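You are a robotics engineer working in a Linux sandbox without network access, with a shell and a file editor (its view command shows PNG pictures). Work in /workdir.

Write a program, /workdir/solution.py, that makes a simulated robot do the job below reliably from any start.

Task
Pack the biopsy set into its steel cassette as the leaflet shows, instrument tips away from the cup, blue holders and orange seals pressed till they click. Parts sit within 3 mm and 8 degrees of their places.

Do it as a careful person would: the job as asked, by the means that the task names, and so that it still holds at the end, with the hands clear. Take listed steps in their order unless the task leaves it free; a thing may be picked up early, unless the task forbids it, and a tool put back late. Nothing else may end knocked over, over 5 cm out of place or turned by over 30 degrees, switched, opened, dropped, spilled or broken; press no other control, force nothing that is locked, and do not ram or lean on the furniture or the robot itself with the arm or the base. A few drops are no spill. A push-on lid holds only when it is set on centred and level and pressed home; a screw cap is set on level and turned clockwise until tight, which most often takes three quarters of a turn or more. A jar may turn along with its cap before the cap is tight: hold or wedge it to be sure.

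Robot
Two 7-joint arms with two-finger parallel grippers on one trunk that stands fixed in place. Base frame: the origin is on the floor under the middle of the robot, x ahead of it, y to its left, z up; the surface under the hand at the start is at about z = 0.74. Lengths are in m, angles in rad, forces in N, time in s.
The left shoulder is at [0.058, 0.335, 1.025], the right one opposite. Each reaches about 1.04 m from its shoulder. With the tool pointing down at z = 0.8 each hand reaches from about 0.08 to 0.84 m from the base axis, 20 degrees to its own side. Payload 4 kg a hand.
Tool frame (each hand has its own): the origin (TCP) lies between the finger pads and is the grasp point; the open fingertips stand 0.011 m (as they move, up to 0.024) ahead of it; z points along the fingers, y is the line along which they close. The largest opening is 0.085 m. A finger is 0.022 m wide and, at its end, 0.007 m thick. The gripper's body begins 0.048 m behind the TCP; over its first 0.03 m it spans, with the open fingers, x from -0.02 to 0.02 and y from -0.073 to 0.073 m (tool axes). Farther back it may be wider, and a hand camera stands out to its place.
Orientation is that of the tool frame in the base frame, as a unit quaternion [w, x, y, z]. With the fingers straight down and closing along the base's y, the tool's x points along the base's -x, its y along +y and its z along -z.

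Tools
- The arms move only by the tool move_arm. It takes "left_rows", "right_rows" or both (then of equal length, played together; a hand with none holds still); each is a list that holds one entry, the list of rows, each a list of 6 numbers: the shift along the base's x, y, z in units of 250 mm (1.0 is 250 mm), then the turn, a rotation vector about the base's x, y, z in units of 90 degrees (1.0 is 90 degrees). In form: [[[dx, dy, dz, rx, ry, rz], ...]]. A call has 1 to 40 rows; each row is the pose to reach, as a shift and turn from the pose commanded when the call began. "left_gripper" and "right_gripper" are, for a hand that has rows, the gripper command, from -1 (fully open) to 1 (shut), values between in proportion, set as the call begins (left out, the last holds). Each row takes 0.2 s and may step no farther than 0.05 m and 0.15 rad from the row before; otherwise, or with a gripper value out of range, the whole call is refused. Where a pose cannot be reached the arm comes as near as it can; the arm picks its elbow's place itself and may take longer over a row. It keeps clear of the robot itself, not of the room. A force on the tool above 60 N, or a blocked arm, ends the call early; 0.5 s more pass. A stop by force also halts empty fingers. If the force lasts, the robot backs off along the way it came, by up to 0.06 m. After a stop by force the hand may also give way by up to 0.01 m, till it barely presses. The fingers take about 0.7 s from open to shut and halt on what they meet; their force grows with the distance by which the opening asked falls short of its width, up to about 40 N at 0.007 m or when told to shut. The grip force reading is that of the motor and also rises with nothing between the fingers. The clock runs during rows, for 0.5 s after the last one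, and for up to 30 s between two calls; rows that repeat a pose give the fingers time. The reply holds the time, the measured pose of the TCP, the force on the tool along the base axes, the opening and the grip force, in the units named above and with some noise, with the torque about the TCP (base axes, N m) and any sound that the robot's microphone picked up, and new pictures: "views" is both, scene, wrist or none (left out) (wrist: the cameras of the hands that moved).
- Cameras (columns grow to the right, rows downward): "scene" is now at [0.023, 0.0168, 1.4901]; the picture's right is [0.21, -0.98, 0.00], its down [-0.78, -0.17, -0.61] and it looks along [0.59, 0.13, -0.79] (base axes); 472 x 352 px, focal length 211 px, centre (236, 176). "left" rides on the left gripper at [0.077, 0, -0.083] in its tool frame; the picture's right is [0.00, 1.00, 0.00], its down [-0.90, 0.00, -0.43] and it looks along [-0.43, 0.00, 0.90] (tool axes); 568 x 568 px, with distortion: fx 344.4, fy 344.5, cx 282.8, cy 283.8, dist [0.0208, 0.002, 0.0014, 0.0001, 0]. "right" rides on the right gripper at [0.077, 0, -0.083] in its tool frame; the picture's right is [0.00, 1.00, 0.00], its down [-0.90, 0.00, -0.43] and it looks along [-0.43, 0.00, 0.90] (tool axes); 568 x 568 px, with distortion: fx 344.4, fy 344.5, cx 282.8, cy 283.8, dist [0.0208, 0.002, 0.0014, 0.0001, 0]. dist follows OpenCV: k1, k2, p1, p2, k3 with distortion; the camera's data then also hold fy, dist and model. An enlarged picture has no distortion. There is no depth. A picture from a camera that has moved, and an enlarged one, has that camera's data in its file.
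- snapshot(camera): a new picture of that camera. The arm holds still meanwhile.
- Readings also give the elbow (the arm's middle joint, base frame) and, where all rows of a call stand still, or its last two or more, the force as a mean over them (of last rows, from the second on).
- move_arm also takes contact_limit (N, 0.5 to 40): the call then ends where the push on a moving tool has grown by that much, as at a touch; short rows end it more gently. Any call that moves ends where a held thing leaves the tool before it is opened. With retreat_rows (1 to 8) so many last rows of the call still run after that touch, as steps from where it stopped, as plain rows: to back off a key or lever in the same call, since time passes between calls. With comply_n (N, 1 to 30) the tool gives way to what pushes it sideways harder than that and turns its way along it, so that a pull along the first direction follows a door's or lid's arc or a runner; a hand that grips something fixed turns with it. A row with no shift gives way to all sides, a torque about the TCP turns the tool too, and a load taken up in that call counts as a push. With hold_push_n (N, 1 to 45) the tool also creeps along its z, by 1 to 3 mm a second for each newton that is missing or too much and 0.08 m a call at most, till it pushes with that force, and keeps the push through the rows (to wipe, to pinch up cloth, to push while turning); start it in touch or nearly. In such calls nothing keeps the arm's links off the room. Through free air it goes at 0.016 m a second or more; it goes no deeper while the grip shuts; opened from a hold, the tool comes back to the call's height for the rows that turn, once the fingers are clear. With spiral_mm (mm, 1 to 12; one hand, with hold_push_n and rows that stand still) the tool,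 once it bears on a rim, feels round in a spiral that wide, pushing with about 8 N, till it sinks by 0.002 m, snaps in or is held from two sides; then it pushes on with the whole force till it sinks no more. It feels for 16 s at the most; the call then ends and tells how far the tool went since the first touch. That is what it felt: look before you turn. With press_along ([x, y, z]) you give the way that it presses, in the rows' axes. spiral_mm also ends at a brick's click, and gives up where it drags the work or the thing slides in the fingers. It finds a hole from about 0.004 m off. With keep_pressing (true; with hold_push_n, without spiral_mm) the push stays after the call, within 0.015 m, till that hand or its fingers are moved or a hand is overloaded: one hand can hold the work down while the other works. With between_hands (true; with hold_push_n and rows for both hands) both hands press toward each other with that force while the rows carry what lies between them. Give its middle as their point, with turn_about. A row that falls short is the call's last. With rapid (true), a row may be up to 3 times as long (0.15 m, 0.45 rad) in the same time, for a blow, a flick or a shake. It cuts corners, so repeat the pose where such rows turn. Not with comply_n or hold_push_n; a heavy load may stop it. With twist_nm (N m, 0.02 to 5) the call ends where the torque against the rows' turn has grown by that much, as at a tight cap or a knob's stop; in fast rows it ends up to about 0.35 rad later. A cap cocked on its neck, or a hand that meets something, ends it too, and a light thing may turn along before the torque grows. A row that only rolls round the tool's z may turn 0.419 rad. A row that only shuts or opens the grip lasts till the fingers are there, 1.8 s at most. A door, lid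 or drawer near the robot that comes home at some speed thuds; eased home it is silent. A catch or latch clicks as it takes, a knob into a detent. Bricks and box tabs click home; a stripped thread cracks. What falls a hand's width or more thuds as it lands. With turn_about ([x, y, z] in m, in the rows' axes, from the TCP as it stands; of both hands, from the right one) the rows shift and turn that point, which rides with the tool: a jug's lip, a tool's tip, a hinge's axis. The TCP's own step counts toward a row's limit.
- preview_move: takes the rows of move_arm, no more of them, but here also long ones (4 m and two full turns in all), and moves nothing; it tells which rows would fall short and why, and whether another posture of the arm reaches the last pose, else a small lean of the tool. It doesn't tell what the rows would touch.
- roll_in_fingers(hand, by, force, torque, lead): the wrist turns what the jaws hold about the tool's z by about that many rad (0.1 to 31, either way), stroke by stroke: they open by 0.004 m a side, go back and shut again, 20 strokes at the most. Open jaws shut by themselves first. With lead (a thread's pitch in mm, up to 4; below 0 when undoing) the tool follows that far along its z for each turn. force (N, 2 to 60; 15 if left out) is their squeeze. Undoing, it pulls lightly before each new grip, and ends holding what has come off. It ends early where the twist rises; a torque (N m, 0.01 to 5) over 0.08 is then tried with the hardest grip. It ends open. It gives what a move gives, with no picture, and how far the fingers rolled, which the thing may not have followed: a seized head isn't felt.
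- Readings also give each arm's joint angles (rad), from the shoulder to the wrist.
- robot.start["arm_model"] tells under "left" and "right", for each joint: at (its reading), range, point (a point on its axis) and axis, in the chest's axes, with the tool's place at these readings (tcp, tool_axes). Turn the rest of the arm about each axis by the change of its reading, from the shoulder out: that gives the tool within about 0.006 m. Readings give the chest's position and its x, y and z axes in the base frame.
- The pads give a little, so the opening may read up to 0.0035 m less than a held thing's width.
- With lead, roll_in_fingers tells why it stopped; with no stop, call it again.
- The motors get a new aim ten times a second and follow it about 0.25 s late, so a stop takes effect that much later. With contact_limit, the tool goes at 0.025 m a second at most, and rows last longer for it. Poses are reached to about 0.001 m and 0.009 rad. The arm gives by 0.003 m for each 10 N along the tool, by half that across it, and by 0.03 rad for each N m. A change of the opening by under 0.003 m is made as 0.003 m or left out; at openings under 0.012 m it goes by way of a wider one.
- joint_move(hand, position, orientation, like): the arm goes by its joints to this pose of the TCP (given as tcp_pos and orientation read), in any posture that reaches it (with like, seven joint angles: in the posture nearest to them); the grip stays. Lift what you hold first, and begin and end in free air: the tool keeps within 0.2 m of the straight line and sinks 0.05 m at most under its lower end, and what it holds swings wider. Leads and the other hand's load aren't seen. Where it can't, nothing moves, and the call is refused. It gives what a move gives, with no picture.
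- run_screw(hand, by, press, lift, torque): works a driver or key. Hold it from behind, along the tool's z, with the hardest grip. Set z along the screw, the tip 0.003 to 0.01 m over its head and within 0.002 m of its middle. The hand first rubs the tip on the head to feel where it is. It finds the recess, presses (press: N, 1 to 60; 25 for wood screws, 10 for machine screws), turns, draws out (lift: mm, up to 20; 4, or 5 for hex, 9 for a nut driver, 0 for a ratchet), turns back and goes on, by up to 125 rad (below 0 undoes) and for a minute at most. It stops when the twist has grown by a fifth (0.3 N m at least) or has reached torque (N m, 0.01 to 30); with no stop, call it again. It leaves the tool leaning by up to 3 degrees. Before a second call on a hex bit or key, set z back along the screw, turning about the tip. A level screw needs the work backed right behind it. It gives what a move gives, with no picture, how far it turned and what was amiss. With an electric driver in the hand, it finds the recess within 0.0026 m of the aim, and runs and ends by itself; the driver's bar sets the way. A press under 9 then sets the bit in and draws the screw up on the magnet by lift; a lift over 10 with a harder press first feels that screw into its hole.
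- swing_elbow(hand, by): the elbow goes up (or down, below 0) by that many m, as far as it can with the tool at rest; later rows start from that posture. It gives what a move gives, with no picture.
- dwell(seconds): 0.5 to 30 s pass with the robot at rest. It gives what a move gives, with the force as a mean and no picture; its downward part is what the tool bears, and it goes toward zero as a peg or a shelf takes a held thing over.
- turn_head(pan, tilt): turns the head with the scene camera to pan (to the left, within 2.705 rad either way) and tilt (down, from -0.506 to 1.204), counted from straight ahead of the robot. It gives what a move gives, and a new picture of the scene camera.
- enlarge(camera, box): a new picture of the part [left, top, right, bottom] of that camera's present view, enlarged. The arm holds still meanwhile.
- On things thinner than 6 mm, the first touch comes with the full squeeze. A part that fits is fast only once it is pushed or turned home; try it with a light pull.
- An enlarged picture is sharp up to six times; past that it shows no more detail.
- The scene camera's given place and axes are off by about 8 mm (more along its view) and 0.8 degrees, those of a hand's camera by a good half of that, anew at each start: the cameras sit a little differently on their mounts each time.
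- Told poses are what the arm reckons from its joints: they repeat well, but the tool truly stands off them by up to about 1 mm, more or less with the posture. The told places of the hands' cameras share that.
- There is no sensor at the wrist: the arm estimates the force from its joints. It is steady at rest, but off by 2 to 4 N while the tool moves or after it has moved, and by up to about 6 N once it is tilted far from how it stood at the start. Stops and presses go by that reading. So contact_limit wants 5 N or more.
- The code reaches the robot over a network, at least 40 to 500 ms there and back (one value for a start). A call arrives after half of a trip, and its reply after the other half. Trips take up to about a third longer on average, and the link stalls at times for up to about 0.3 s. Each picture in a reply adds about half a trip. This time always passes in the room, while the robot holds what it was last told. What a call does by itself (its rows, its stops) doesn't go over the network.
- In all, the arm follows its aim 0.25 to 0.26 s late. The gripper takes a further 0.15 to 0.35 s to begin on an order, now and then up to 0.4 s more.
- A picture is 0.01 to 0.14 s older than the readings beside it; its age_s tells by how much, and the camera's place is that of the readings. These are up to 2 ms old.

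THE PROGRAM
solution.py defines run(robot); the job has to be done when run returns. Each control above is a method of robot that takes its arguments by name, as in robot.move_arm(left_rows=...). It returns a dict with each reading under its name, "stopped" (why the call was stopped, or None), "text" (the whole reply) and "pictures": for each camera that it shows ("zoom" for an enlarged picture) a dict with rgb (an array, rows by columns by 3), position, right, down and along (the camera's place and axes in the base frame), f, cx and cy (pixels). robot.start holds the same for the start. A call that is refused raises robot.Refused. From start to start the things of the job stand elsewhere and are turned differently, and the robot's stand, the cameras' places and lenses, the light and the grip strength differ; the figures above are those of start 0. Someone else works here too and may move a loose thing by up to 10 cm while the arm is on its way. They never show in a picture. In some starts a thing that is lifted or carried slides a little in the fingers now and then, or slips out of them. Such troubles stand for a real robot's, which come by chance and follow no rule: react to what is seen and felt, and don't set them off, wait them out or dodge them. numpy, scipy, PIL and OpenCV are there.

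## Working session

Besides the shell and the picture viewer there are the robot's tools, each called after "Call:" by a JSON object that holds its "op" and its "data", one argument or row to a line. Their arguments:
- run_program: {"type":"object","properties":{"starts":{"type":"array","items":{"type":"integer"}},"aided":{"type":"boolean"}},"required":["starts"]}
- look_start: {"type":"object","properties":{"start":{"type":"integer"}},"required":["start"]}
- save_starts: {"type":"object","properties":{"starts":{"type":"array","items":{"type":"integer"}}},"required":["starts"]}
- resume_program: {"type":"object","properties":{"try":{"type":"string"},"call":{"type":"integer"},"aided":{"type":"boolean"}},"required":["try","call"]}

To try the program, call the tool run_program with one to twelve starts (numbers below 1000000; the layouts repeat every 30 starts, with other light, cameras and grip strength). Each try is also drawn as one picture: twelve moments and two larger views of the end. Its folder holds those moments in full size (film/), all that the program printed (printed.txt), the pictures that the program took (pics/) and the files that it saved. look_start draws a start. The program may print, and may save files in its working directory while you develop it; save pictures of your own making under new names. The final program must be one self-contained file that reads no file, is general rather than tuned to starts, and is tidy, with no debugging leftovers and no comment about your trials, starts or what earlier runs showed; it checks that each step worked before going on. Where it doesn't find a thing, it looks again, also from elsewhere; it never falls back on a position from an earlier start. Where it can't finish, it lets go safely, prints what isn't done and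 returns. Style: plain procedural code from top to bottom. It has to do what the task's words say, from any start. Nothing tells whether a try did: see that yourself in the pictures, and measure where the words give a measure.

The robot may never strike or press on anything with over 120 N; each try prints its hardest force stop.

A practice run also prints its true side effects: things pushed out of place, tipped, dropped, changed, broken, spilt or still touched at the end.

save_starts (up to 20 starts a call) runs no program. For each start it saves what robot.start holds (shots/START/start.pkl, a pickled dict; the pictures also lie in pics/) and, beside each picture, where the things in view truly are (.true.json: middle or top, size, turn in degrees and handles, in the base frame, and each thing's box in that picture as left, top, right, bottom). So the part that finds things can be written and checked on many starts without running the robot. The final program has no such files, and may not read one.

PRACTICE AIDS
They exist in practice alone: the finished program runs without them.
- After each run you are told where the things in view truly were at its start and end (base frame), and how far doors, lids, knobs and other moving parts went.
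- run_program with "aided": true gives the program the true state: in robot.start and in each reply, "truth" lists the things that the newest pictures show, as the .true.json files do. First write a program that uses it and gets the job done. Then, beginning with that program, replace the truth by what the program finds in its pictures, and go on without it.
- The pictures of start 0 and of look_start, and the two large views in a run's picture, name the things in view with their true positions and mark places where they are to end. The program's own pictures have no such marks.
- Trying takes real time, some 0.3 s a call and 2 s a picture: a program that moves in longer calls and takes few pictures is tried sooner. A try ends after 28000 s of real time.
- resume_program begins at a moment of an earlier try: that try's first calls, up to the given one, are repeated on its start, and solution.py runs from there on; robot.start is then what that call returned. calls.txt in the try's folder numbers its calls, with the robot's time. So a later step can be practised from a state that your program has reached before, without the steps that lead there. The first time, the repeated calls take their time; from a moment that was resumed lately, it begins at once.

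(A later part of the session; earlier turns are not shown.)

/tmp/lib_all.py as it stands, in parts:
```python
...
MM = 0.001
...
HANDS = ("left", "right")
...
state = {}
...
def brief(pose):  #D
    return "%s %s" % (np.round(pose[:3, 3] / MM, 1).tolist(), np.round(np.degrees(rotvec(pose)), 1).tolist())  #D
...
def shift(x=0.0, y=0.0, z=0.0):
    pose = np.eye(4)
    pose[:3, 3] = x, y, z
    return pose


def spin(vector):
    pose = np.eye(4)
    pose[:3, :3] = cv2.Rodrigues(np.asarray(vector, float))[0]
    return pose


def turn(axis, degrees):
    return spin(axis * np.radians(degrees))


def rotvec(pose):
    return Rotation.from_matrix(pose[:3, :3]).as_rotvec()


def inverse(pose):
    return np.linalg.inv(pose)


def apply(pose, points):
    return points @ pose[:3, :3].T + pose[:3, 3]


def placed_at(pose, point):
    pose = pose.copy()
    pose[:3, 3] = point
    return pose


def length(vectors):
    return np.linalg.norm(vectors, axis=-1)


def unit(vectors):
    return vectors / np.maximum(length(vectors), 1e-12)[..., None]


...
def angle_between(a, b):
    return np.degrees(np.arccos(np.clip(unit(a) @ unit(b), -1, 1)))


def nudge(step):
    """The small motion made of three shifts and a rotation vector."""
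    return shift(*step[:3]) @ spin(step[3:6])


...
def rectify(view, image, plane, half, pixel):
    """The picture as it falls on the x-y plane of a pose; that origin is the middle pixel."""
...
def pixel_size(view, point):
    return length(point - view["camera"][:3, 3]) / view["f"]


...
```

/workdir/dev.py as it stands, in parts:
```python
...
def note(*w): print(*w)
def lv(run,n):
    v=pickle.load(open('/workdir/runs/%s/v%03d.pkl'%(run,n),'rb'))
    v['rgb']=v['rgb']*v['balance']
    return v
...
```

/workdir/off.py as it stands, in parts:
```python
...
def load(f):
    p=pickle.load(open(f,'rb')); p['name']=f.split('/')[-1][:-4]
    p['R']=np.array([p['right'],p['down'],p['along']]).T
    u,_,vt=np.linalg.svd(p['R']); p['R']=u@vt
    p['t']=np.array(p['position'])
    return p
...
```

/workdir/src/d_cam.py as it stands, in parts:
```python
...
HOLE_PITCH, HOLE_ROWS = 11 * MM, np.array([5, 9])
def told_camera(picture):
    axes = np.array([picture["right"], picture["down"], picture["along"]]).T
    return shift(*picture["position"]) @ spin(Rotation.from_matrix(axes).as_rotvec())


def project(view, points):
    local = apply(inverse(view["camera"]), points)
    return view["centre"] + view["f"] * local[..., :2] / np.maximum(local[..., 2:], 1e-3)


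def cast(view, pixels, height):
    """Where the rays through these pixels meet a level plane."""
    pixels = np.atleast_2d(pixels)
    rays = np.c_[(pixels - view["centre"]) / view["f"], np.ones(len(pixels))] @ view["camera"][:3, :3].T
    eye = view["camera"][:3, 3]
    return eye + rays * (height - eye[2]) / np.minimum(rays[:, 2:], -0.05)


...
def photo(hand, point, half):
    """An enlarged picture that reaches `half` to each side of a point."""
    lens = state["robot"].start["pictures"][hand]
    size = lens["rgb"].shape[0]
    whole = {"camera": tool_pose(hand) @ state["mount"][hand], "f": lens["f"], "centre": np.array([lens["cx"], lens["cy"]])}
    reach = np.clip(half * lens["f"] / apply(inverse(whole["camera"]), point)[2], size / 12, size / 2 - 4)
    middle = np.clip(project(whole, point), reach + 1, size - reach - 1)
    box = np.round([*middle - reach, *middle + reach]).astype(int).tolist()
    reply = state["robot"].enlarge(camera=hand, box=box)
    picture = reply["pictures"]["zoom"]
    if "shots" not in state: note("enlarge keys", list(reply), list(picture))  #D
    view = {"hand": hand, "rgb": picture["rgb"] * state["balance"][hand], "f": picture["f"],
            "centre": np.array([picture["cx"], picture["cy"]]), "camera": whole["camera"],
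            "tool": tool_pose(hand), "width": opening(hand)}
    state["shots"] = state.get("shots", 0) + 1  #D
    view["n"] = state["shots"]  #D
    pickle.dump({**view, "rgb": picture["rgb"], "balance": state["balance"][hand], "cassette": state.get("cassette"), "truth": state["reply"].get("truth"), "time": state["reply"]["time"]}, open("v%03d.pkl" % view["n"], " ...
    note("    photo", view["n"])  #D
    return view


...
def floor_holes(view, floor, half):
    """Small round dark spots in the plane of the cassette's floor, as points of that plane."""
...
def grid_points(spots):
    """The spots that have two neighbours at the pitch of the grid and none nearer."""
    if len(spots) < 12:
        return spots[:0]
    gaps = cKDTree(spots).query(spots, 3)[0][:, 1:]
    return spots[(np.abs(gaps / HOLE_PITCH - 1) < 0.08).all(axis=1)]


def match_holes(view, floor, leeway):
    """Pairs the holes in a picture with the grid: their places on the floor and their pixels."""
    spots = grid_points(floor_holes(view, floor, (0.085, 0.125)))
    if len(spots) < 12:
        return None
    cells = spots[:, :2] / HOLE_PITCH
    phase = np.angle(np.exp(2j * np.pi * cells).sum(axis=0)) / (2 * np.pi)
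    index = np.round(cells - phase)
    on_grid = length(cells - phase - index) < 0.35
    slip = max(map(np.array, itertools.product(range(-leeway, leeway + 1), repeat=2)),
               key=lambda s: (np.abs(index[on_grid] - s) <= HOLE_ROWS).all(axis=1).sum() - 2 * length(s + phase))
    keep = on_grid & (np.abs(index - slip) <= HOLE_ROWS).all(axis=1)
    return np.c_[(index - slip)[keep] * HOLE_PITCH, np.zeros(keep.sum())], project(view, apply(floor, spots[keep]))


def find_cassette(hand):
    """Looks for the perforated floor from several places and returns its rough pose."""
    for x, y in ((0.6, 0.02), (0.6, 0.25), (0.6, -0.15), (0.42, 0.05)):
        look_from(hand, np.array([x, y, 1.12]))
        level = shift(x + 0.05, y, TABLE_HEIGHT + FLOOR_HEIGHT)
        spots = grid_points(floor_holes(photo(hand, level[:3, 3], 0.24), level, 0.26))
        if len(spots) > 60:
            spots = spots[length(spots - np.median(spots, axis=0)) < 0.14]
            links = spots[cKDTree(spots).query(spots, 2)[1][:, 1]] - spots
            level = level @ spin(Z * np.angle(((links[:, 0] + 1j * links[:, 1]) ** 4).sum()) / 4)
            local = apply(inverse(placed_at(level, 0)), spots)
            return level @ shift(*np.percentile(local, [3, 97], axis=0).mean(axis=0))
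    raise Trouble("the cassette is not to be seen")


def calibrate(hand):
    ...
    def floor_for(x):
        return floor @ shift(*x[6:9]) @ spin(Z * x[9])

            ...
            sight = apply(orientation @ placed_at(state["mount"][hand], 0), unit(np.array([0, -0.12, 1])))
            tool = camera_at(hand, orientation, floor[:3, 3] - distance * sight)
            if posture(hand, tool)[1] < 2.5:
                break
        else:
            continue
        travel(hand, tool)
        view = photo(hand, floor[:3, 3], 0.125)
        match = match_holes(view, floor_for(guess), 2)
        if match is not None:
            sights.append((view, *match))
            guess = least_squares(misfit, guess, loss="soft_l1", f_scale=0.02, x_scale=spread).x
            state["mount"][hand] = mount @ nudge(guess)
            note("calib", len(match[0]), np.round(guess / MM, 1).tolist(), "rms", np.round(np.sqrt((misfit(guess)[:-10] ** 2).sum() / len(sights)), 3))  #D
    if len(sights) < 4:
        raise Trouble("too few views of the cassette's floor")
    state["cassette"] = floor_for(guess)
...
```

View /workdir/m.png

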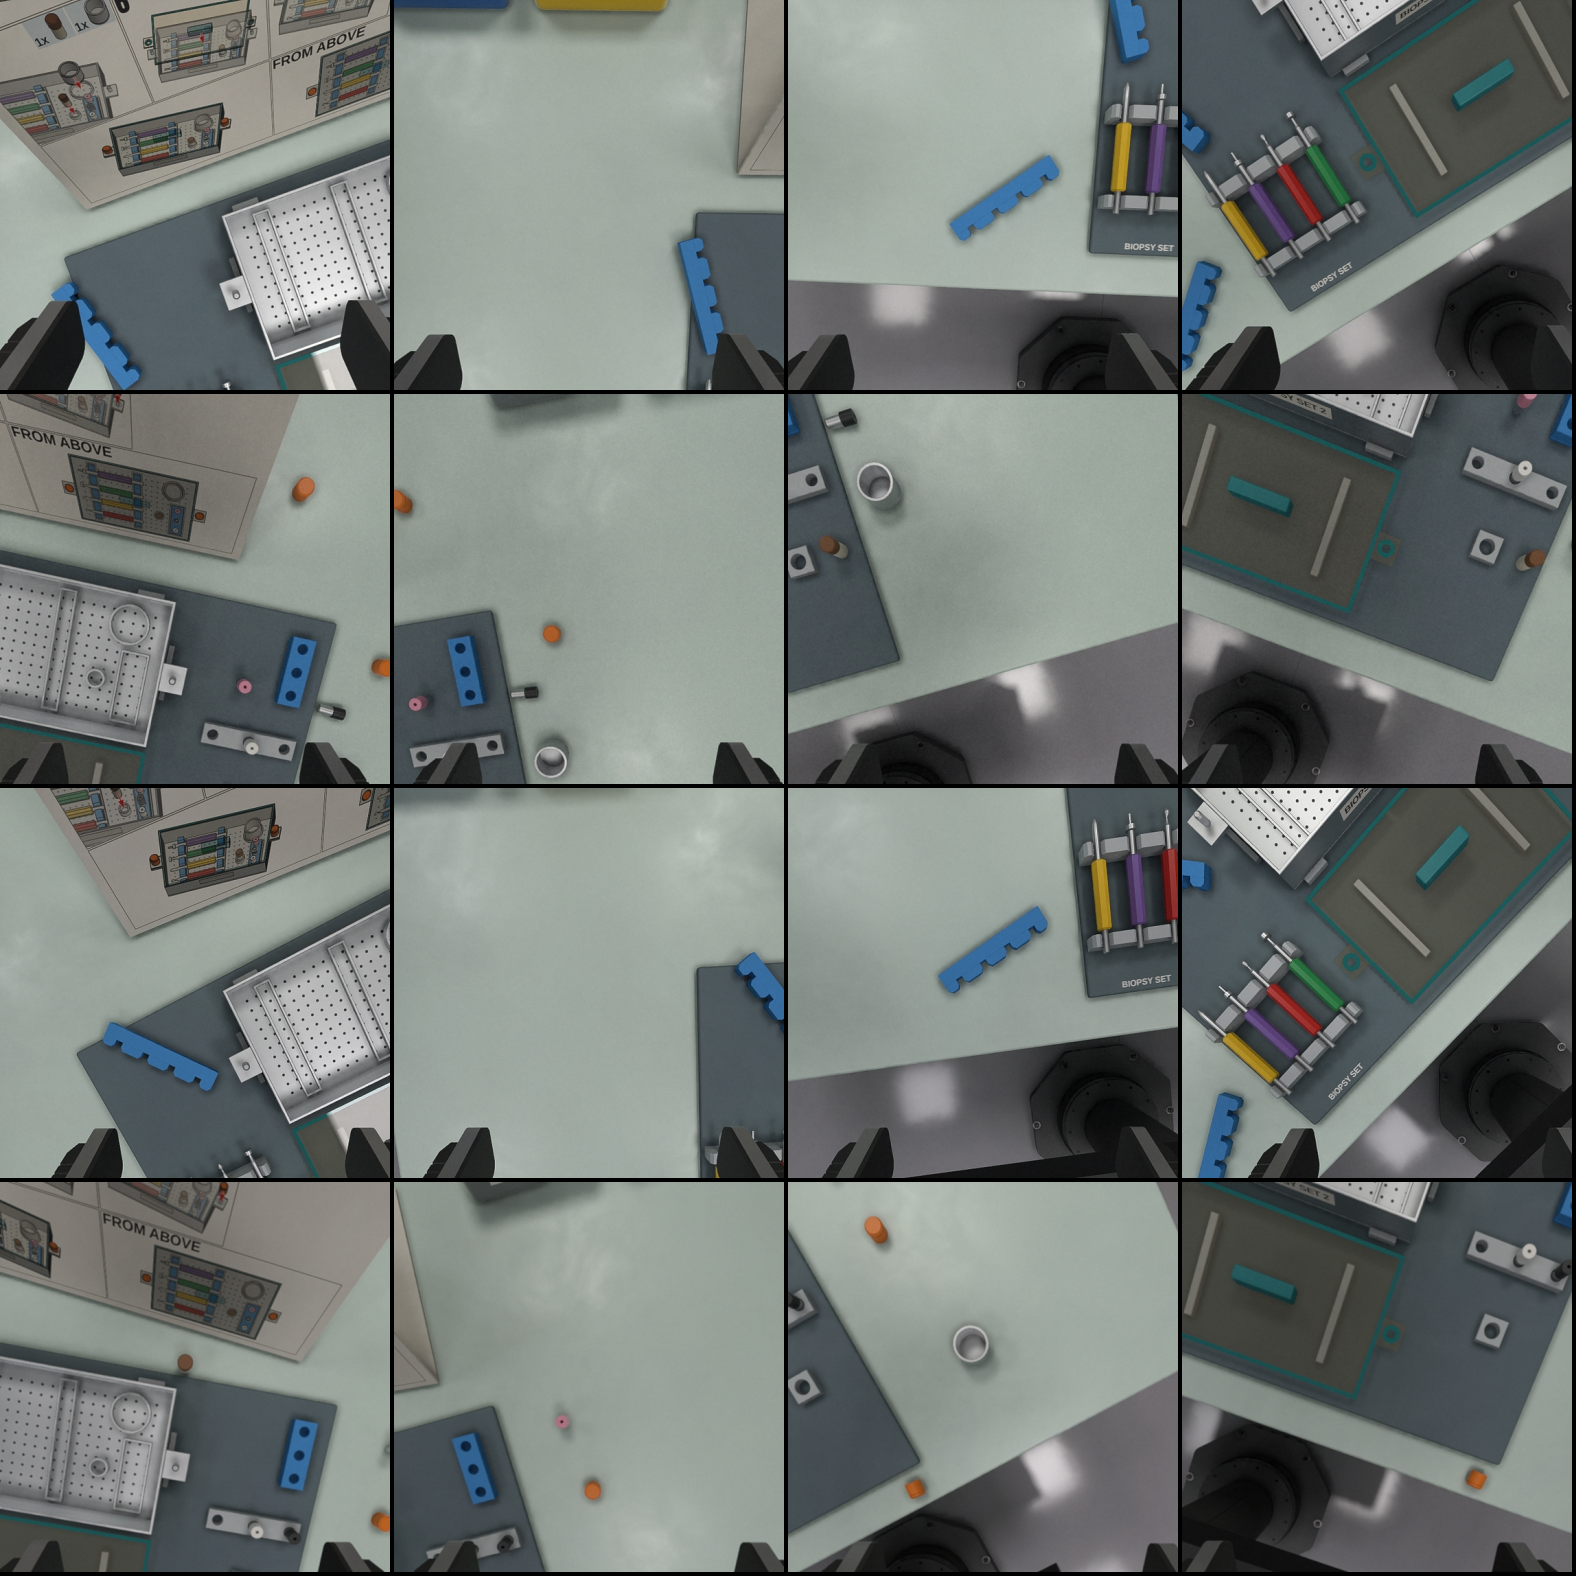

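```bash
cd /workdir && python3 - <<'EOF'
s=open('src/d_cam.py').read()
a=s.index('def match_holes'); b=s.index('def find_cassette')
s=s[:a]+'''def match_holes(view, floor):
    """Pairs the holes in a picture with the grid: their places on the floor and their pixels."""
    spots = grid_points(floor_holes(view, floor, (0.085, 0.125)))
    if len(spots) < 12:
        return None
    cells = spots[:, :2] / HOLE_PITCH
    seed = cells[np.argmin(length(cells - np.median(cells, axis=0)))]
    lattice = cells - seed + np.round(seed)
    for reach in (2.5, 4, 6, 9, 25):
        fits = (length(cells - seed) < reach) & (length(lattice - np.round(lattice)) < 0.25)
        if fits.sum() >= 12:
            warp = cv2.findHomography(cells[fits], np.round(lattice[fits]))[0]
            lattice = lattice if warp is None else cv2.perspectiveTransform(cells[None], warp)[0]
    index, fits = np.round(lattice), length(lattice - np.round(lattice)) < 0.1
    slip = max(map(np.array, itertools.product(range(-2, 3), repeat=2)),
               key=lambda s: (np.abs(index[fits] - s) <= HOLE_ROWS).all(axis=1).sum() - length(seed - np.round(seed) + s))
    fits &= (np.abs(index - slip) <= HOLE_ROWS).all(axis=1)
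    if fits.sum() < 12:
        return None
    return np.c_[(index - slip)[fits] * HOLE_PITCH, np.zeros(fits.sum())], project(view, apply(floor, spots[fits]))


'''+s[b:]
s=s.replace("match_holes(view, floor_for(guess), 2)","match_holes(view, floor_for(guess))")
s=s.replace('''    reply = state["robot"].enlarge(camera=hand, box=box)
    picture = reply["pictures"]["zoom"]
    if "shots" not in state: note("enlarge keys", list(reply), list(picture))  #D
''','''    reply = state["robot"].enlarge(camera=hand, box=box)
    picture = reply["pictures"]["zoom"]
''').replace('''"truth": state["reply"].get("truth"),''','''"truth": reply.get("truth"), "told": told_camera(picture),''')
open('src/d_cam.py','w').write(s)
EOF
cat > cal4.py <<'EOF'
from dev import *
for n in list(range(2,12))+list(range(17,25)):
    v=lv('010_start0',n); c=v['tool']@shift(.077,0,-.083)@spin(Rotation.from_matrix(np.array([[0,1,0],[-.902,0,-.431],[-.431,0,.902]]).T).as_rotvec())
    print(n,'world dp',(v['told']-c)[:3,3]/MM,'dr',np.degrees(rotvec(v['told']@inverse(c))),'| cam',brief(inverse(c)@v['told']))
for s in (1,2,6,7,9):
  R='011_start%d'%s
  S=pickle.load(open('runs/%s/state.pkl'%R,'rb'))
  ns=[int(l.split()[-1]) for l,m in zip(*(lambda L:(L,L[1:]))(open('runs/%s/log.txt'%R).readlines())) if 'calib' in m]
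  floor=S['cassette'];out={}
  for hand in HANDS:
    M=S['mount'][hand]; D=[]
    for n in ns:
        v=lv(R,n)
        if v['hand']==hand:
            if not D: M=inverse(v['tool'])@v['camera']
            v['camera']=v['tool']@M; D.append((v,*match_holes(v,floor)))
    def f(x):
        F=floor@shift(*x[6:9])@spin(Z*x[9])
        return np.concatenate([(project({**v,'camera':v['tool']@M@nudge(x)},apply(F,h))-p).ravel()*0.45 for v,h,p in D])
    r=least_squares(f,np.zeros(10),x_scale=0.001);x=r.x;F=floor@shift(*x[6:9])@spin(Z*x[9])
    out[hand]=M@nudge(x); print(s,hand,brief(out[hand]),brief(F),'rms %.2f'%np.sqrt((r.fun**2).mean()*2),[len(d[1]) for d in D])
    print('      ',*[np.median(cast({**v,'camera':v['tool']@out[hand]},p,F[2,3])-apply(F,h),0)[:2]/MM for v,h,p in D])
  for f_ in glob.glob('runs/%s/v0*.pkl'%R):
    v=pickle.load(open(f_,'rb'))
    if v['n'] not in ns:
        v['camera']=v['tool']@out[v['hand']]; pickle.dump(v,open(f_,'wb'))
EOF
python3 cal4.py
```

```text
2 world dp [-0.28 -0.2   0.52] dr [ 0.2  -0.15  0.23] | cam [0.3, 0.2, -0.5] [0.1, -0.2, -0.2]
3 world dp [ 0.38 -0.1   1.18] dr [ 0.21 -0.02  0.1 ] | cam [0.8, 0.3, -0.9] [0.2, -0.1, -0.1]
4 world dp [0.97 0.91 0.74] dr [0.15 0.14 0.08] | cam [1.3, -0.1, -0.7] [0.2, -0.0, -0.1]
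5 world dp [ 0.03 -1.23  0.23] dr [ 0.13 -0.06  0.03] | cam [1.1, -0.3, -0.6] [0.0, -0.1, -0.0]
6 world dp [-0.29 -0.13  0.84] dr [ 0.09 -0.04 -0.01] | cam [0.5, 0.1, -0.7] [-0.0, -0.1, 0.0]
7 world dp [-0.57  0.    0.28] dr [0.05 0.06 0.02] | cam [0.4, 0.1, -0.5] [-0.0, 0.1, 0.0]
8 world dp [ 0.41 -0.89  0.8 ] dr [ 0.12 -0.    0.04] | cam [0.9, -0.2, -0.8] [0.0, -0.1, -0.1]
9 world dp [ 0.53 -0.91  0.59] dr [0.17 0.13 0.12] | cam [1.0, -0.3, -0.6] [-0.1, -0.2, -0.1]
10 world dp [-0.03 -0.57  0.89] dr [ 0.04 -0.05  0.04] | cam [0.5, -0.1, -0.9] [0.0, -0.0, -0.0]
11 world dp [-0.37 -0.97  0.71] dr [ 0.13 -0.09 -0.01] | cam [1.0, 0.4, -0.6] [0.1, -0.1, -0.0]
17 world dp [ 1.35 -0.7   0.28] dr [ 0.46 -0.16  0.42] | cam [1.3, -0.7, -0.3] [0.4, -0.3, -0.4]
18 world dp [1.09 1.7  0.15] dr [0.13 0.05 0.11] | cam [1.6, -1.2, 0.0] [0.2, 0.0, -0.0]
19 world dp [-0.04  1.85 -0.38] dr [ 0.18  0.05 -0.04] | cam [1.7, -0.8, 0.2] [0.1, 0.1, 0.1]
20 world dp [ 1.86 -0.91 -0.53] dr [ 0.15 -0.08  0.03] | cam [2.0, -0.7, -0.0] [0.1, -0.1, -0.1]
21 world dp [ 1.68 -1.17  0.62] dr [ 0.14 -0.04  0.05] | cam [1.8, -1.1, 0.1] [0.1, -0.1, -0.0]
22 world dp [-0.27 -2.51 -0.13] dr [ 0.03 -0.08 -0.05] | cam [1.7, -1.5, -1.1] [0.0, -0.1, 0.0]
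23 world dp [ 1.45 -1.78 -0.27] dr [0.15 0.06 0.02] | cam [2.1, -1.0, 0.1] [-0.0, -0.2, -0.0]
24 world dp [ 1.33 -1.44 -0.29] dr [ 0.15 -0.12  0.01] | cam [1.8, -0.8, 0.2] [0.2, -0.1, -0.0]
1 left [84.4, -2.7, -86.6] [-20.5, -20.0, 88.5] [664.4, -0.2, 753.1] [0.0, 0.0, -0.1] rms 0.26 [152, 147, 141, 165, 151, 157]
       [0.09 0.05] [ 0.05 -0.08] [-0.16  0.17] [-0.22 -0.08] [ 0.09 -0.14] [0.17 0.11]
1 right [72.7, 1.2, -77.7] [-20.5, -19.9, 89.2] [665.9, 0.7, 752.1] [0.0, 0.0, -0.3] rms 0.30 [153, 150, 154, 157, 154, 157]
       [ 0.17 -0.17] [-0.17  0.1 ] [ 0.07 -0.21] [0.34 0.21] [-0.28 -0.01] [-0.2   0.15]
2 left [78.4, 5.8, -77.1] [-19.8, -20.6, 88.6] [665.0, 50.0, 752.4] [0.0, 0.0, -0.1] rms 0.48 [157, 148, 143, 165, 152, 156]
       [-0.01 -0.54] [-0.19  0.16] [-0.34  0.03] [ 0.26 -0.2 ] [-0.11  0.08] [0.28 0.46]
2 right [74.1, -1.4, -86.0] [-20.6, -19.5, 88.5] [664.9, 49.5, 752.2] [0.0, 0.0, -0.3] rms 0.41 [165, 155, 158, 162, 152, 157]
       [-0.06 -0.12] [0.19 0.37] [-0.38 -0.43] [ 0.34 -0.05] [-0.19 -0.18] [-0.04  0.43]
6 left [83.2, -3.5, -91.8] [-20.9, -19.9, 88.4] [615.5, -100.0, 751.9] [0.0, 0.0, -0.1] rms 0.32 [150, 142, 135, 50, 138, 150]
       [-0.19  0.17] [ 0.05 -0.17] [-0.12  0.41] [-0.29 -0.28] [ 0.05 -0.18] [ 0.34 -0.04]
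6 right [78.8, -2.2, -77.6] [-20.3, -19.9, 88.5] [615.2, -99.7, 752.4] [0.0, 0.0, -0.4] rms 0.37 [158, 148, 157, 161, 151, 159]
       [-0.03  0.02] [-0.16  0.42] [-0.08 -0.08] [ 0.12 -0.19] [-0.18 -0.47] [0.29 0.34]
7 left [76.8, 2.1, -80.1] [-19.4, -20.3, 88.4] [715.4, 100.1, 752.5] [0.0, 0.0, -0.0] rms 0.26 [154, 140, 139, 152, 148, 156]
       [-0.21 -0.13] [-0.07  0.12] [-0.    0.19] [-0.02 -0.06] [-0.01 -0.13] [0.34 0.03]
7 right [76.7, 3.0, -72.5] [-18.2, -21.0, 81.3] [718.8, 102.7, 742.7] [0.0, 0.0, 6.9] rms 3.12 [153, 152, 150, 158, 150, 154]
       [ 0.79 -1.86] [ 1.92 -1.21] [-0.39 -1.73] [-0.3   0.65] [1.54 5.13] [-2.91 -1.09]
9 left [73.0, 2.6, -83.2] [-19.5, -20.2, 88.5] [714.8, -49.8, 752.6] [0.0, 0.0, 0.1] rms 0.21 [154, 146, 139, 156, 152, 152]
       [ 0.06 -0.07] [-0.3  -0.11] [0.13 0.1 ] [ 0.07 -0.01] [0.1  0.03] [-0.09  0.04]
9 right [82.1, 0.2, -87.0] [-19.8, -20.3, 88.2] [714.8, -49.9, 751.5] [0.0, 0.0, 0.3] rms 0.24 [153, 151, 155, 150, 153, 150]
       [-0.09 -0.  ] [-0.08 -0.26] [-0.16  0.24] [0.21 0.  ] [-0.02 -0.07] [0.15 0.14]
```

```bash
cd /workdir && cat > src/b_shapes.py <<'EOF'
# ---------------------------------------------------------------- shapes: unions of convex solids

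def solid(corners):
    """A convex solid: corners, face planes and points along the edges (place, direction, two normals)."""
    corners = np.array(corners, float) * MM
    hull = ConvexHull(corners)
    spacing = np.clip(np.ptp(corners, axis=0).max() / 45, 1.2 * MM, 6 * MM)
    edges = []
    for facet, neighbours in enumerate(hull.neighbors):
        for k, neighbour in enumerate(neighbours):
            n1, n2 = hull.equations[[facet, neighbour], :3]
            if neighbour > facet and n1 @ n2 < 0.9999:
                a, b = corners[np.delete(hull.simplices[facet], k)]
                count = round(length(b - a) / spacing)
                edges += [(a + (b - a) * (i + 0.5) / count, unit(b - a), n1, n2) for i in range(count)]
    return {"corners": corners, "planes": np.unique(hull.equations.round(6), axis=0), "edges": np.array(edges)}


def box(x, y, z):
    return solid(list(itertools.product(x, y, z)))


def slab(x, y, half_x, half_y, z):
    return box((x - half_x, x + half_x), (y - half_y, y + half_y), z)


def drum(*rings, x=0, y=0):
    """A solid of revolution through rings of (radius, height)."""
    sides = 16 if rings[0][0] < 6 else 32
    angles = np.arange(sides) * 2 * np.pi / sides
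    return solid([(x + r * np.cos(a), y + r * np.sin(a), z) for r, z in rings for a in angles])


def disc(radius, z, x=0, y=0):
    """The rim of a hole in a face."""
    return drum((radius, z - 0.04), (radius, z + 0.04), x=x, y=y)


def shape(*solids, colour=None):
    """Joins solids, the first of which bears the colour, and drops the edges along their joints."""
    kept = []
    for piece in solids:
        edges = piece["edges"]
        for neighbour in solids:
            for normal in (2, 3):
                probe = np.c_[edges[:, 0] + 0.2 * MM * edges[:, normal], np.ones(len(edges))]
                buried = (probe @ neighbour["planes"].T).max(axis=1) < 0.01 * MM
                edges = edges[~buried | (np.ptp(piece["corners"][:, 2]) < 0.1 * MM)]
        kept.append(edges)
    corners = np.vstack([piece["corners"] for piece in solids])
    return {"solids": solids, "edges": np.vstack(kept), "corners": corners, "colour": colour,
            "middle": solids[0]["corners"].mean(axis=0), "size": np.ptp(corners, axis=0).max()}


def tooth(left, right):
    profile = (left, 14), (right, 14), (right, 20), (right - 3, 23), (left + 3, 23), (left, 20)
    return solid([(x, y, z) for x, z in profile for y in (-6, 6)])


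def bush(colour):
    return shape(drum((6.5, 16), (6.5, 29)), drum((5, 0), (5, 16)), disc(1.6, 29), colour=colour)


def instrument(colour, *tip):
    return shape(drum((6, -32.5), (7.3, -31), (7.3, 31), (6, 32.5)), drum((3, -54), (3, 54)), *tip, colour=colour)


BLUE = (52, 105, 160)
SHAPES = {
    "block": shape(slab(0, 0, 36, 12, (0, 15)), *[disc(5.4, 15, x) for x in (-25, 0, 25)], colour=BLUE),
    "bar": shape(slab(0, 0, 62, 6, (0, 14)),
                 *[tooth(max(x - 11.3, -62), min(x + 11.3, 62)) for x in range(-60, 61, 30)], colour=BLUE),
    "red probe": instrument((150, 35, 35), drum((1.3, 54), (1.3, 64)), drum((2.4, 64), (2.4, 69))),
    "yellow obturator": instrument((190, 150, 30), drum((3, 54), (3, 61), (1.2, 69))),
    "green tamper": instrument((35, 115, 55), drum((1.7, 54), (1.7, 65)), drum((4.5, 65), (4.5, 69))),
    "purple gauge": instrument((105, 70, 140), drum((5, 54.5), (5, 59.5)), drum((1.2, 59.5), (1.2, 69))),
    "white bush": bush((185, 185, 180)),
    "black bush": bush((35, 35, 35)),
    "pink bush": bush((170, 105, 128)),
    "vial": shape(drum((8, 21.5), (8, 32)), drum((7, 0), (7, 21.5)), colour=(105, 75, 55)),
    "cup": shape(drum((18, 0), (18, 28)), disc(15, 28), colour=(130, 130, 130)),
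    "seal": shape(drum((9, 0), (9, 15.5), (7.5, 17)), disc(3.7, 0), colour=(180, 95, 30)),
    "lid": shape(slab(0, 0, 30, 7, (3, 21)), slab(0, 0, 118, 73, (0, 3)), slab(0, 0, 114, 69, (2.96, 3.04)),
                 *[disc(r, 3, x) for r in (4.2, 8.5) for x in (-130, 130)], colour=(45, 112, 112)),
    "cassette": shape(slab(0, 0, 73, 118, (-4, 0)), slab(0, 78, 65.5, 9.2, (0, 4)), slab(0, -6, 65.5, 9.2, (0, 4)),
                      slab(-24, -86, 39.5, 15.4, (0, 4)), drum((21.3, 0), (21.3, 5.3), x=42, y=-74),
                      drum((10, 0), (10, 9.3), x=-20, y=-50),
                      *[piece for s in (-1, 1) for piece in (
                          slab(71.5 * s, 0, 1.5, 118, (0, 35.5)), slab(0, 116.5 * s, 70, 1.5, (0, 35.5)),
                          slab(0, 130 * s, 14, 12, (27, 33)), drum((3.3, 33), (3.3, 46), (2.1, 49.3), y=130 * s))]),
    "board": shape(slab(0, 0, 170, 290, (0, 8)), slab(25, -225, 11, 51, (8, 18)), slab(-47, -226, 13, 13, (8, 18)),
                   slab(-116.5, 221, 6, 65, (8, 31)), slab(-32, 221, 6, 65, (8, 31)),
                   *[piece for s in (-1, 1) for piece in (
                       slab(-83, 68 * s, 48, 4, (8, 16)), slab(80, 122 * s, 25, 3, (8, 16)),
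                       slab(3, 88 * s, 3, 14, (8, 16)), slab(157, 88 * s, 3, 14, (8, 16)))]),
    "leaflet": shape(solid([(x, y, z) for x, z in ((0, 0), (193, 0), (96, 265)) for y in (-210, 210)])),
    "table": shape(slab(0, 0, 900, 1200, (-50, 0)), slab(680, 0, 300, 1200, (0, 150))),
    "finger": shape(box((-11, 11), (0, 7.5), (-38, 0)),
                    solid([(x, y, z) for x in (-11, 11) for y, z in ((7, -2), (14, -7), (16, -40), (7, -40))]),
                    solid([(x * w, y, z) for x in (-1, 1) for w, y, z in (
                        (14, 7, -38), (14, 16, -38), (14, 33, -46), (20, 48, -100), (20, 7, -100))])),
    "palm": shape(slab(0, 0, 20, 42, (-92, -48)), drum((43, -380), (43, -92)), slab(-43, 0, 13, 22, (-125, -78)),
                  slab(81, 0, 19, 24, (-118, -79)), slab(60, 0, 22, 48, (-182, -120))),
}
EOF
cat > src/e_see.py <<'EOF'
# ---------------------------------------------------------------- finding things in pictures

def hidden(points, eye, things):
    """Which points these things keep from the eye's sight."""
    covered = np.zeros(len(points), bool)
    for name, pose in things:
        local = apply(inverse(pose), points)
        sight = apply(inverse(pose), eye) - local
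        for piece in SHAPES[name]["solids"]:
            normals, offsets = piece["planes"][:, :3].T, piece["planes"][:, 3]
            rate = sight @ normals + 1e-12
            crossing = -(local @ normals + offsets + 0.15 * MM) / rate
            covered |= np.where(rate > 0, crossing, 1).min(axis=1) > np.where(rate < 0, crossing, 0).max(axis=1)
    return covered


def in_sight(view, points, things):
    pixels = project(view, points)
    seen = ((pixels > 4) & (pixels < len(view["rgb"]) - 5)).all(axis=1)
    seen[seen] = ~hidden(points[seen], view["camera"][:3, 3], things)
    return seen


def outline(view, name, pose, screens=()):
    """The points of a shape's outline and creases that a view shows, and the edges' directions there."""
    points, directions, n1, n2 = SHAPES[name]["edges"].transpose(1, 0, 2)
    sight = apply(inverse(pose), view["camera"][:3, 3]) - points
    faces = (n1 * sight).sum(axis=1) > 0, (n2 * sight).sum(axis=1) > 0
    shown = (faces[0] != faces[1]) | (faces[0] & ((n1 * n2).sum(axis=1) < 0.5))
    points, directions = apply(pose, points[shown]), directions[shown] @ pose[:3, :3].T
    seen = in_sight(view, points, [(name, pose), *screens])
    return points[seen], directions[seen]


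def edge_offsets(view, pixels, normals, reach):
    """How far along its normal each pixel's edge lies, within `reach` pixels, and how distinct it is."""
    stride = max(reach / 6, 0.5)
    steps = np.arange(-9, 10) * stride
    image = cv2.GaussianBlur(view["rgb"], (0, 0), max(0.6, 0.7 * stride))
    along = np.c_[-normals[:, 1], normals[:, 0]] * stride
    profile = sum(cv2.remap(image, np.float32((pixels + k * along)[:, None] + steps[:, None] * normals[:, None]),
                            None, cv2.INTER_LINEAR, borderMode=cv2.BORDER_REPLICATE) for k in (-2, 0, 2)) / 3
    slope = length(profile[:, 2:] - profile[:, :-2]) / (length(profile.mean(axis=1))[:, None] + 40)
    before, at, after = slope[:, :-2], slope[:, 1:-1], slope[:, 2:]
    peaks = np.where((at >= before) & (at > after), at, 0)
    best = (peaks / (peaks + 0.08) * np.exp(-(steps[2:-2] / stride / 7) ** 2)).argmax(axis=1)
    before, at, after, peak = (a[np.arange(len(best)), best] for a in (before, at, after, peaks))
    offsets = steps[2:-2][best] + 0.5 * stride * (after - before) / np.maximum(2 * at - before - after, 1e-6)
    return np.clip(offsets, -8 * stride, 8 * stride), peak ** 2 / (peak ** 2 + 0.03 ** 2)


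def refine(views, name, pose, slack, reaches=(4, 2.5, 1.5, 1), axes=np.eye(4), screens=()):
    """Draws a shape onto the edges in the views. Returns its pose and the share of its edges found.

    slack tells how far it may be off along the axes (mm) and about them (degrees).
    """
    slack = np.array(slack) * ([MM] * 3 + [np.pi / 180] * 3)
    frame, start, total = placed_at(axes, apply(pose, SHAPES[name]["middle"])), pose, np.zeros(6)
    for reach in reaches:
        rows, lever = [], placed_at(axes, apply(pose, SHAPES[name]["middle"]))
        for view in views:
            points, directions = outline(view, name, pose, [*screens, *fingers(view["tool"], view["width"])])
            if len(points) < 12:
                continue
            pixels, scale = project(view, points), pixel_size(view, frame[:3, 3]) / MM
            normals = unit(project(view, points + MM * directions) - pixels) @ [[0, 1], [-1, 0]]
            offsets, weights = edge_offsets(view, pixels, normals, reach / scale)
            slopes = [((project(view, apply(lever @ nudge(step) @ inverse(lever), points)) - pixels) * normals).sum(axis=1)
                      for step in np.eye(6) * 1e-5]
            rows.append(np.c_[np.transpose(slopes) * 1e5 * scale * slack, offsets * scale, weights,
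                              np.full(len(points), max(0.25, 0.7 * scale))])
        if not rows:
            return pose, 0.0
        rows = np.vstack(rows)
        slopes, offsets, weights, fine = rows[:, :6], *rows[:, 6:].T
        step = np.zeros(6)
        for tolerance in (0.6 * reach, 0.4 * reach, 0.25 * reach, 0.2 * reach):
            trust = weights / (1 + ((offsets - slopes @ step) / tolerance) ** 2) ** 2 / tolerance ** 2 * 30 / len(rows)
            step = np.linalg.solve(slopes.T * trust @ slopes + np.eye(6), slopes.T * trust @ offsets - total)
        total += step
        pose = frame @ nudge(total * slack) @ inverse(frame) @ start
    return pose, np.mean(weights * np.exp(-((offsets - slopes @ step) / (2 * fine)) ** 2))


def fingertip(width):
    """How far ahead of the TCP the fingertips stand."""
    return np.interp(width, [0, 0.036, 0.06, 0.085], [0.024, 0.023, 0.019, 0.0108])


def fingers(tool, width):
    return [("finger", tool @ turn(Z, angle) @ shift(0, width / 2, fingertip(width))) for angle in (0, 180)]
EOF
cat > fit1.py <<'EOF'
from dev import *
NAMES={'white guide bush':'white bush','black guide bush':'black bush','pink guide bush':'pink bush','small steel cup':'cup','steam indicator vial':'vial','tamper seal':'seal','silicone guide block':'block','notched silicone bar':'bar','cassette lid':'lid','depth gauge':'purple gauge','ball probe':'red probe','tissue tamper':'green tamper','blunt obturator':'yellow obturator'}
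def tags(R):
    return [(' '.join(l.split()[3:-1]),int(l.split()[-1])) for l in open('/workdir/runs/%s/log.txt'%R) if ' TAG ' in l]
def truth(R): return pickle.load(open('/workdir/runs/%s/state.pkl'%R,'rb'))['truth']
def overlay(v,name,pose,half=None,size=260,col=(0,0,255)):
    c=project(v,apply(pose,SHAPES[name]['corners'])); m=(c.min(0)+c.max(0))/2; r=np.ptp(c,axis=0).max()*0.62+4; k=size/(2*r)
    A=np.array([[k,0,size/2-k*m[0]],[0,k,size/2-k*m[1]]])
    im=cv2.warpAffine(np.clip(v['rgb']*1.3,0,255).astype(np.uint8)[:,:,::-1],A,(size,size),flags=cv2.INTER_CUBIC)
    for p in project(v,outline(v,name,pose,fingers(v['tool'],v['width']))[0])@A[:,:2].T+A[:,2]: cv2.circle(im,tuple(np.round(p*16).astype(int).tolist()),10,col,-1,cv2.LINE_AA,4)
    return im
if __name__=='__main__':
  C={}
  for R in ['010_start0']+['011_start%d'%s for s in (1,2,6,7,9)]:
    T=tags(R); T=[t for t in T if t[0]!='survey']
    for (n,a),(n2,b) in zip(T[::2],T[1::2]):
        V=[lv(R,a),lv(R,b)]
        for v in V: v['rgb']=v['rgb'].astype(np.float32)
        t=min([t for t in truth(R) if t['name']==n],key=lambda t:length(project(V[0],np.array(t['centre']))-284))
        if t['tilt'] or NAMES[n] in('bar',): continue
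        name=NAMES[n]; P=shift(*t['centre'][:2],t['foot_top_z'][0])@turn(Z,t['yaw']+(90 if name=='block' else 0))
        p,q=refine(V,name,P,(5,5,5,4,4,4))
        top=apply(p,SHAPES[name]['middle']*[1,1,0]+Z*SHAPES[name]['solids'][0]['corners'][:,2].max()+(Y*0.008 if name=='block' else X*0.004 if 'bush' in name else 0))
        cols=[np.median(rectify(v,v['rgb'],placed_at(np.eye(4),top),0.0015,0.0003).reshape(-1,3),0) for v in V]
        C.setdefault(name,[]).append(np.mean(cols,0))
        print(R[-1],name.ljust(11),'q %.2f'%q,'d',(p-P)[:3,3]/MM,'tilt %.1f'%angle_between(p[:3,2],Z),'rgb',np.mean(cols,0).round())
EOF
sed -i "s/    v\['rgb'\]=v\['rgb'\]\*v\['balance'\]/    v['rgb']=(v['rgb']*v['balance']).astype(np.float32)/" dev.py; time python3 fit1.py | sort -k2,3 -s
```

```text
0 black bush  q 0.68 d [-0.26  0.58 -0.33] tilt 1.3 rgb [30. 30. 30.]
2 black bush  q 0.54 d [-1.05 -0.82  0.43] tilt 2.0 rgb [40. 40. 41.]
6 black bush  q 0.49 d [ 0.13 -1.27 -0.27] tilt 2.0 rgb [44. 43. 44.]
7 black bush  q 0.26 d [-1.34 -0.96 -0.6 ] tilt 1.1 rgb [66. 73. 75.]
0 block       q 0.78 d [ 0.02 -0.11 -1.25] tilt 0.7 rgb [ 41.  83. 122.]
1 block       q 0.77 d [ 1.04 -0.49 -0.06] tilt 0.5 rgb [ 48.  95. 140.]
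2 block       q 0.64 d [-0.81  0.32  0.86] tilt 1.4 rgb [ 50. 101. 149.]
6 block       q 0.60 d [-0.41 -0.09 -1.07] tilt 0.4 rgb [ 50.  97. 142.]
7 block       q 0.16 d [ 1.45 -0.01 -1.28] tilt 0.3 rgb [ 72. 117. 158.]
9 block       q 0.69 d [-0.49  0.33 -1.2 ] tilt 0.8 rgb [ 50.  99. 146.]
0 cup         q 0.55 d [ 0.54 -1.41  0.19] tilt 2.3 rgb [65. 66. 66.]
1 cup         q 0.62 d [ 1.   -0.73 -3.13] tilt 0.4 rgb [92. 92. 93.]
2 cup         q 0.48 d [ 0.13 -0.36 -1.75] tilt 1.2 rgb [122. 123. 125.]
6 cup         q 0.43 d [-0.43 -0.71  0.08] tilt 1.9 rgb [100. 100. 102.]
7 cup         q 0.11 d [-0.93  0.16 -0.56] tilt 0.3 rgb [149. 150. 151.]
9 cup         q 0.59 d [ 0.02  0.69 -1.04] tilt 1.1 rgb [90. 90. 91.]
1 lid         q 0.65 d [-0.23  0.    0.05] tilt 0.6 rgb [ 48.  99. 101.]
2 lid         q 0.67 d [ 0.1  -0.97  0.21] tilt 1.6 rgb [ 53. 109. 112.]
6 lid         q 0.66 d [ 0.71  0.23 -0.67] tilt 1.1 rgb [ 58. 110. 112.]
7 lid         q 0.66 d [ 0.03 -0.29  0.27] tilt 1.1 rgb [44. 95. 96.]
0 pink bush   q 0.60 d [-0.71  0.34 -0.44] tilt 0.7 rgb [114.  74.  85.]
1 pink bush   q 0.79 d [-0.09  0.01  0.21] tilt 0.3 rgb [178. 123. 139.]
2 pink bush   q 0.56 d [-0.01 -0.82  0.21] tilt 0.8 rgb [155. 101. 117.]
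6 pink bush   q 0.48 d [ 0.14 -0.17 -0.64] tilt 0.4 rgb [164. 109. 124.]
7 pink bush   q 0.16 d [-0.64 -0.23  0.76] tilt 0.3 rgb [178. 153. 157.]
9 pink bush   q 0.64 d [ 0.17 -0.12 -0.43] tilt 1.0 rgb [152. 100. 115.]
0 seal        q 0.89 d [-0.13 -0.05  0.84] tilt 0.4 rgb [125.  66.  28.]
0 seal        q 0.75 d [ 0.12 -0.39  0.72] tilt 0.6 rgb [130.  68.  26.]
1 seal        q 0.74 d [ 1.1  -1.17  2.96] tilt 1.8 rgb [170.  94.  47.]
1 seal        q 0.86 d [ 1.08 -0.75  0.66] tilt 0.1 rgb [157.  83.  33.]
2 seal        q 0.61 d [ 0.31 -0.81  0.72] tilt 1.3 rgb [157.  84.  39.]
2 seal        q 0.69 d [-0.23 -0.25  1.76] tilt 1.7 rgb [159.  83.  33.]
6 seal        q 0.54 d [-0.41 -0.02  0.22] tilt 2.2 rgb [163.  87.  37.]
7 seal        q 0.09 d [-0.98  0.68 -1.07] tilt 0.4 rgb [169. 134. 110.]
7 seal        q 0.08 d [ 0.04 -0.27 -0.05] tilt 0.5 rgb [88. 96. 98.]
9 seal        q 0.67 d [-0.57  0.2   1.4 ] tilt 1.6 rgb [169.  95.  49.]
0 vial        q 0.68 d [ 0.04 -0.1  -0.97] tilt 0.2 rgb [70. 48. 32.]
1 vial        q 0.52 d [ 0.77 -0.6  -1.73] tilt 0.8 rgb [87. 60. 41.]
2 vial        q 0.69 d [-1.01 -0.79  2.17] tilt 0.5 rgb [103.  74.  55.]
6 vial        q 0.49 d [-0.09  0.03  0.82] tilt 1.1 rgb [102.  75.  56.]
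7 vial        q 0.10 d [-1.89 -1.64 -0.59] tilt 1.0 rgb [154. 157. 143.]
9 vial        q 0.53 d [-0.7   0.32  0.01] tilt 1.0 rgb [89. 62. 44.]
0 white bush  q 0.87 d [-0.09 -0.38  0.1 ] tilt 0.2 rgb [134. 131. 127.]
1 white bush  q 0.77 d [ 1.09 -0.29 -1.58] tilt 0.4 rgb [178. 175. 169.]
2 white bush  q 0.62 d [-0.26 -0.97 -0.32] tilt 1.3 rgb [170. 168. 163.]
6 white bush  q 0.45 d [ 0.53 -0.75  0.83] tilt 0.5 rgb [173. 170. 164.]
7 white bush  q 0.18 d [-0.27 -0.2  -0.72] tilt 1.9 rgb [172. 174. 172.]
9 white bush  q 0.49 d [ 0.09 -0.18 -1.67] tilt 0.6 rgb [174. 171. 166.]
real	0m2.633s
user	0m2.529s
sys	0m0.324s
```

```bash
cd /workdir && ls runs/011_start2/pics | head -5; cat runs/011_start2/pics/$(ls runs/011_start2/pics | grep json | grep -v true | sed -n 6p); echo; python3 - <<'EOF'
import os; os.chdir('/workdir')
from dev import *
np.set_printoptions(precision=6)
for n in (2,3,4):
    v=lv('011_start2',n); print(Rotation.from_matrix(v['tool'][:3,:3]).as_quat(), v['tool'][:3,3], v['f'], v['centre'])
s=pickle.load(open('shots/2/start.pkl','rb')); print(s['text'][:900]); print({k:v for k,v in s['pictures']['left'].items() if k!='rgb'})
EOF
grep -n "def \|orientation" lib0.py | head -20
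```

```text
000_left.json
000_left.png
000_right.json
000_right.png
000_scene.json
{"position": [0.6267, 0.1731, 0.9976], "right": [0.7591, -0.5366, 0.3686], "down": [-0.6474, -0.682, 0.3402], "along": [0.0688, -0.4969, -0.8651], "f": 612.3, "cx": 282.7, "cy": 356.8, "age_s": 0.02}
[ 0.954103 -0.208022  0.210023  0.048005] [0.6018 0.0896 0.9723] 748.9 [287.9 374.4]
[0.867974 0.458986 0.115996 0.149995] [0.6116 0.096  0.9147] 612.3 [282.7 356.8]
[0.60298  0.790974 0.023999 0.100997] [0.62   0.0956 0.9465] 679.4 [283.6 363. ]
time: 0.0
left_tcp_pos: [0.4651, 0.2812, 1.0553]
left_orientation: [0.0, 0.0, 1.0, 0.0]
left_ft_force: [0.0, 0.0, 0.0]
left_wrist_torque: [0.0, 0.0, 0.0]
left_gripper_width: 0.0851
left_grasp_force: 0.0
left_joint angles: [-0.639, 0.457, -1.152, 1.522, 0.419, 1.435, 2.609]
left_elbow: [0.1991, 0.4451, 1.405]
right_tcp_pos: [0.4393, -0.1361, 1.0813]
right_orientation: [0.0, 0.0, 1.0, 0.0]
right_ft_force: [0.0, 0.0, 0.0]
right_wrist_torque: [0.0, 0.0, 0.0]
right_gripper_width: 0.0851
right_grasp_force: 0.1
right_joint angles: [-0.014, 0.351, -0.705, 1.403, 0.225, 1.47, 2.457]
right_elbow: [0.201, -0.3388, 1.4211]
chest position: [-0.0, 0.0001, 1.0249]
chest axes: [[1.0, 0.0, 0.0], [0.0, 1.0, 0.0], [0.0, 0.0, 1.0]]
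head pan, tilt: [0.168, 0.951]
{'position': array([0.3877, 0.2819, 1.139 ]), 'right': array([0.0021, 1.    , 0.0002]), 'down': array([ 0.902 , -0.002 ,  0.4317]), 'along': array([ 0.4317, -0.0007, -0.902 ]), 'f': 344.4, 'cx': 282.8, 'cy': 283.8, 'fy': 344.5, 'dist': array([0.0208, 0.002 , 0.0014, 0.0001, 0.    ]), 'model': 'radial', 'age_s': 0.048}
6:def log(*a):
8:def q2R(q): return Rot.from_quat([q[1],q[2],q[3],q[0]]).as_matrix()
9:def rot(ax,deg): return Rot.from_rotvec(np.array(ax,float)*np.radians(deg)).as_matrix()
10:def Rz(d): return rot([0,0,1],d)
11:def Ry(d): return rot([0,1,0],d)
12:def Rx(d): return rot([1,0,0],d)
13:def init(robot):
16:def sync(h):
17:    r=S['r']; S[h]=(np.array(r[h+'_tcp_pos']),q2R(r[h+'_orientation']))
18:def move(h,p=None,R=None,grip=None,step=0.04,ast=0.14,hold=0,**kw):
30:    ea=Rot.from_matrix(q2R(r[h+'_orientation'])@R.T).as_rotvec()
35:def keep(r,h,name):
41:def snap(h,name='s'): return keep(S['robot'].snapshot(camera=h),h,name)
42:def zoom(h,b,name='z'): return keep(S['robot'].enlarge(camera=h,box=[int(x) for x in b]),h,name)
44:def aim(h,t,dist,R,**kw):
46:def zoomat(h,t,half,name):
47:    r=S['r']; p=np.array(r[h+'_tcp_pos']); R=q2R(r[h+'_orientation'])
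52:def truth(n): return [np.array(t['centre']) for t in S['robot'].start['truth'] if n in t['name']]
53:def Q(R):
55:def jm(h,p,R,like=None):
```

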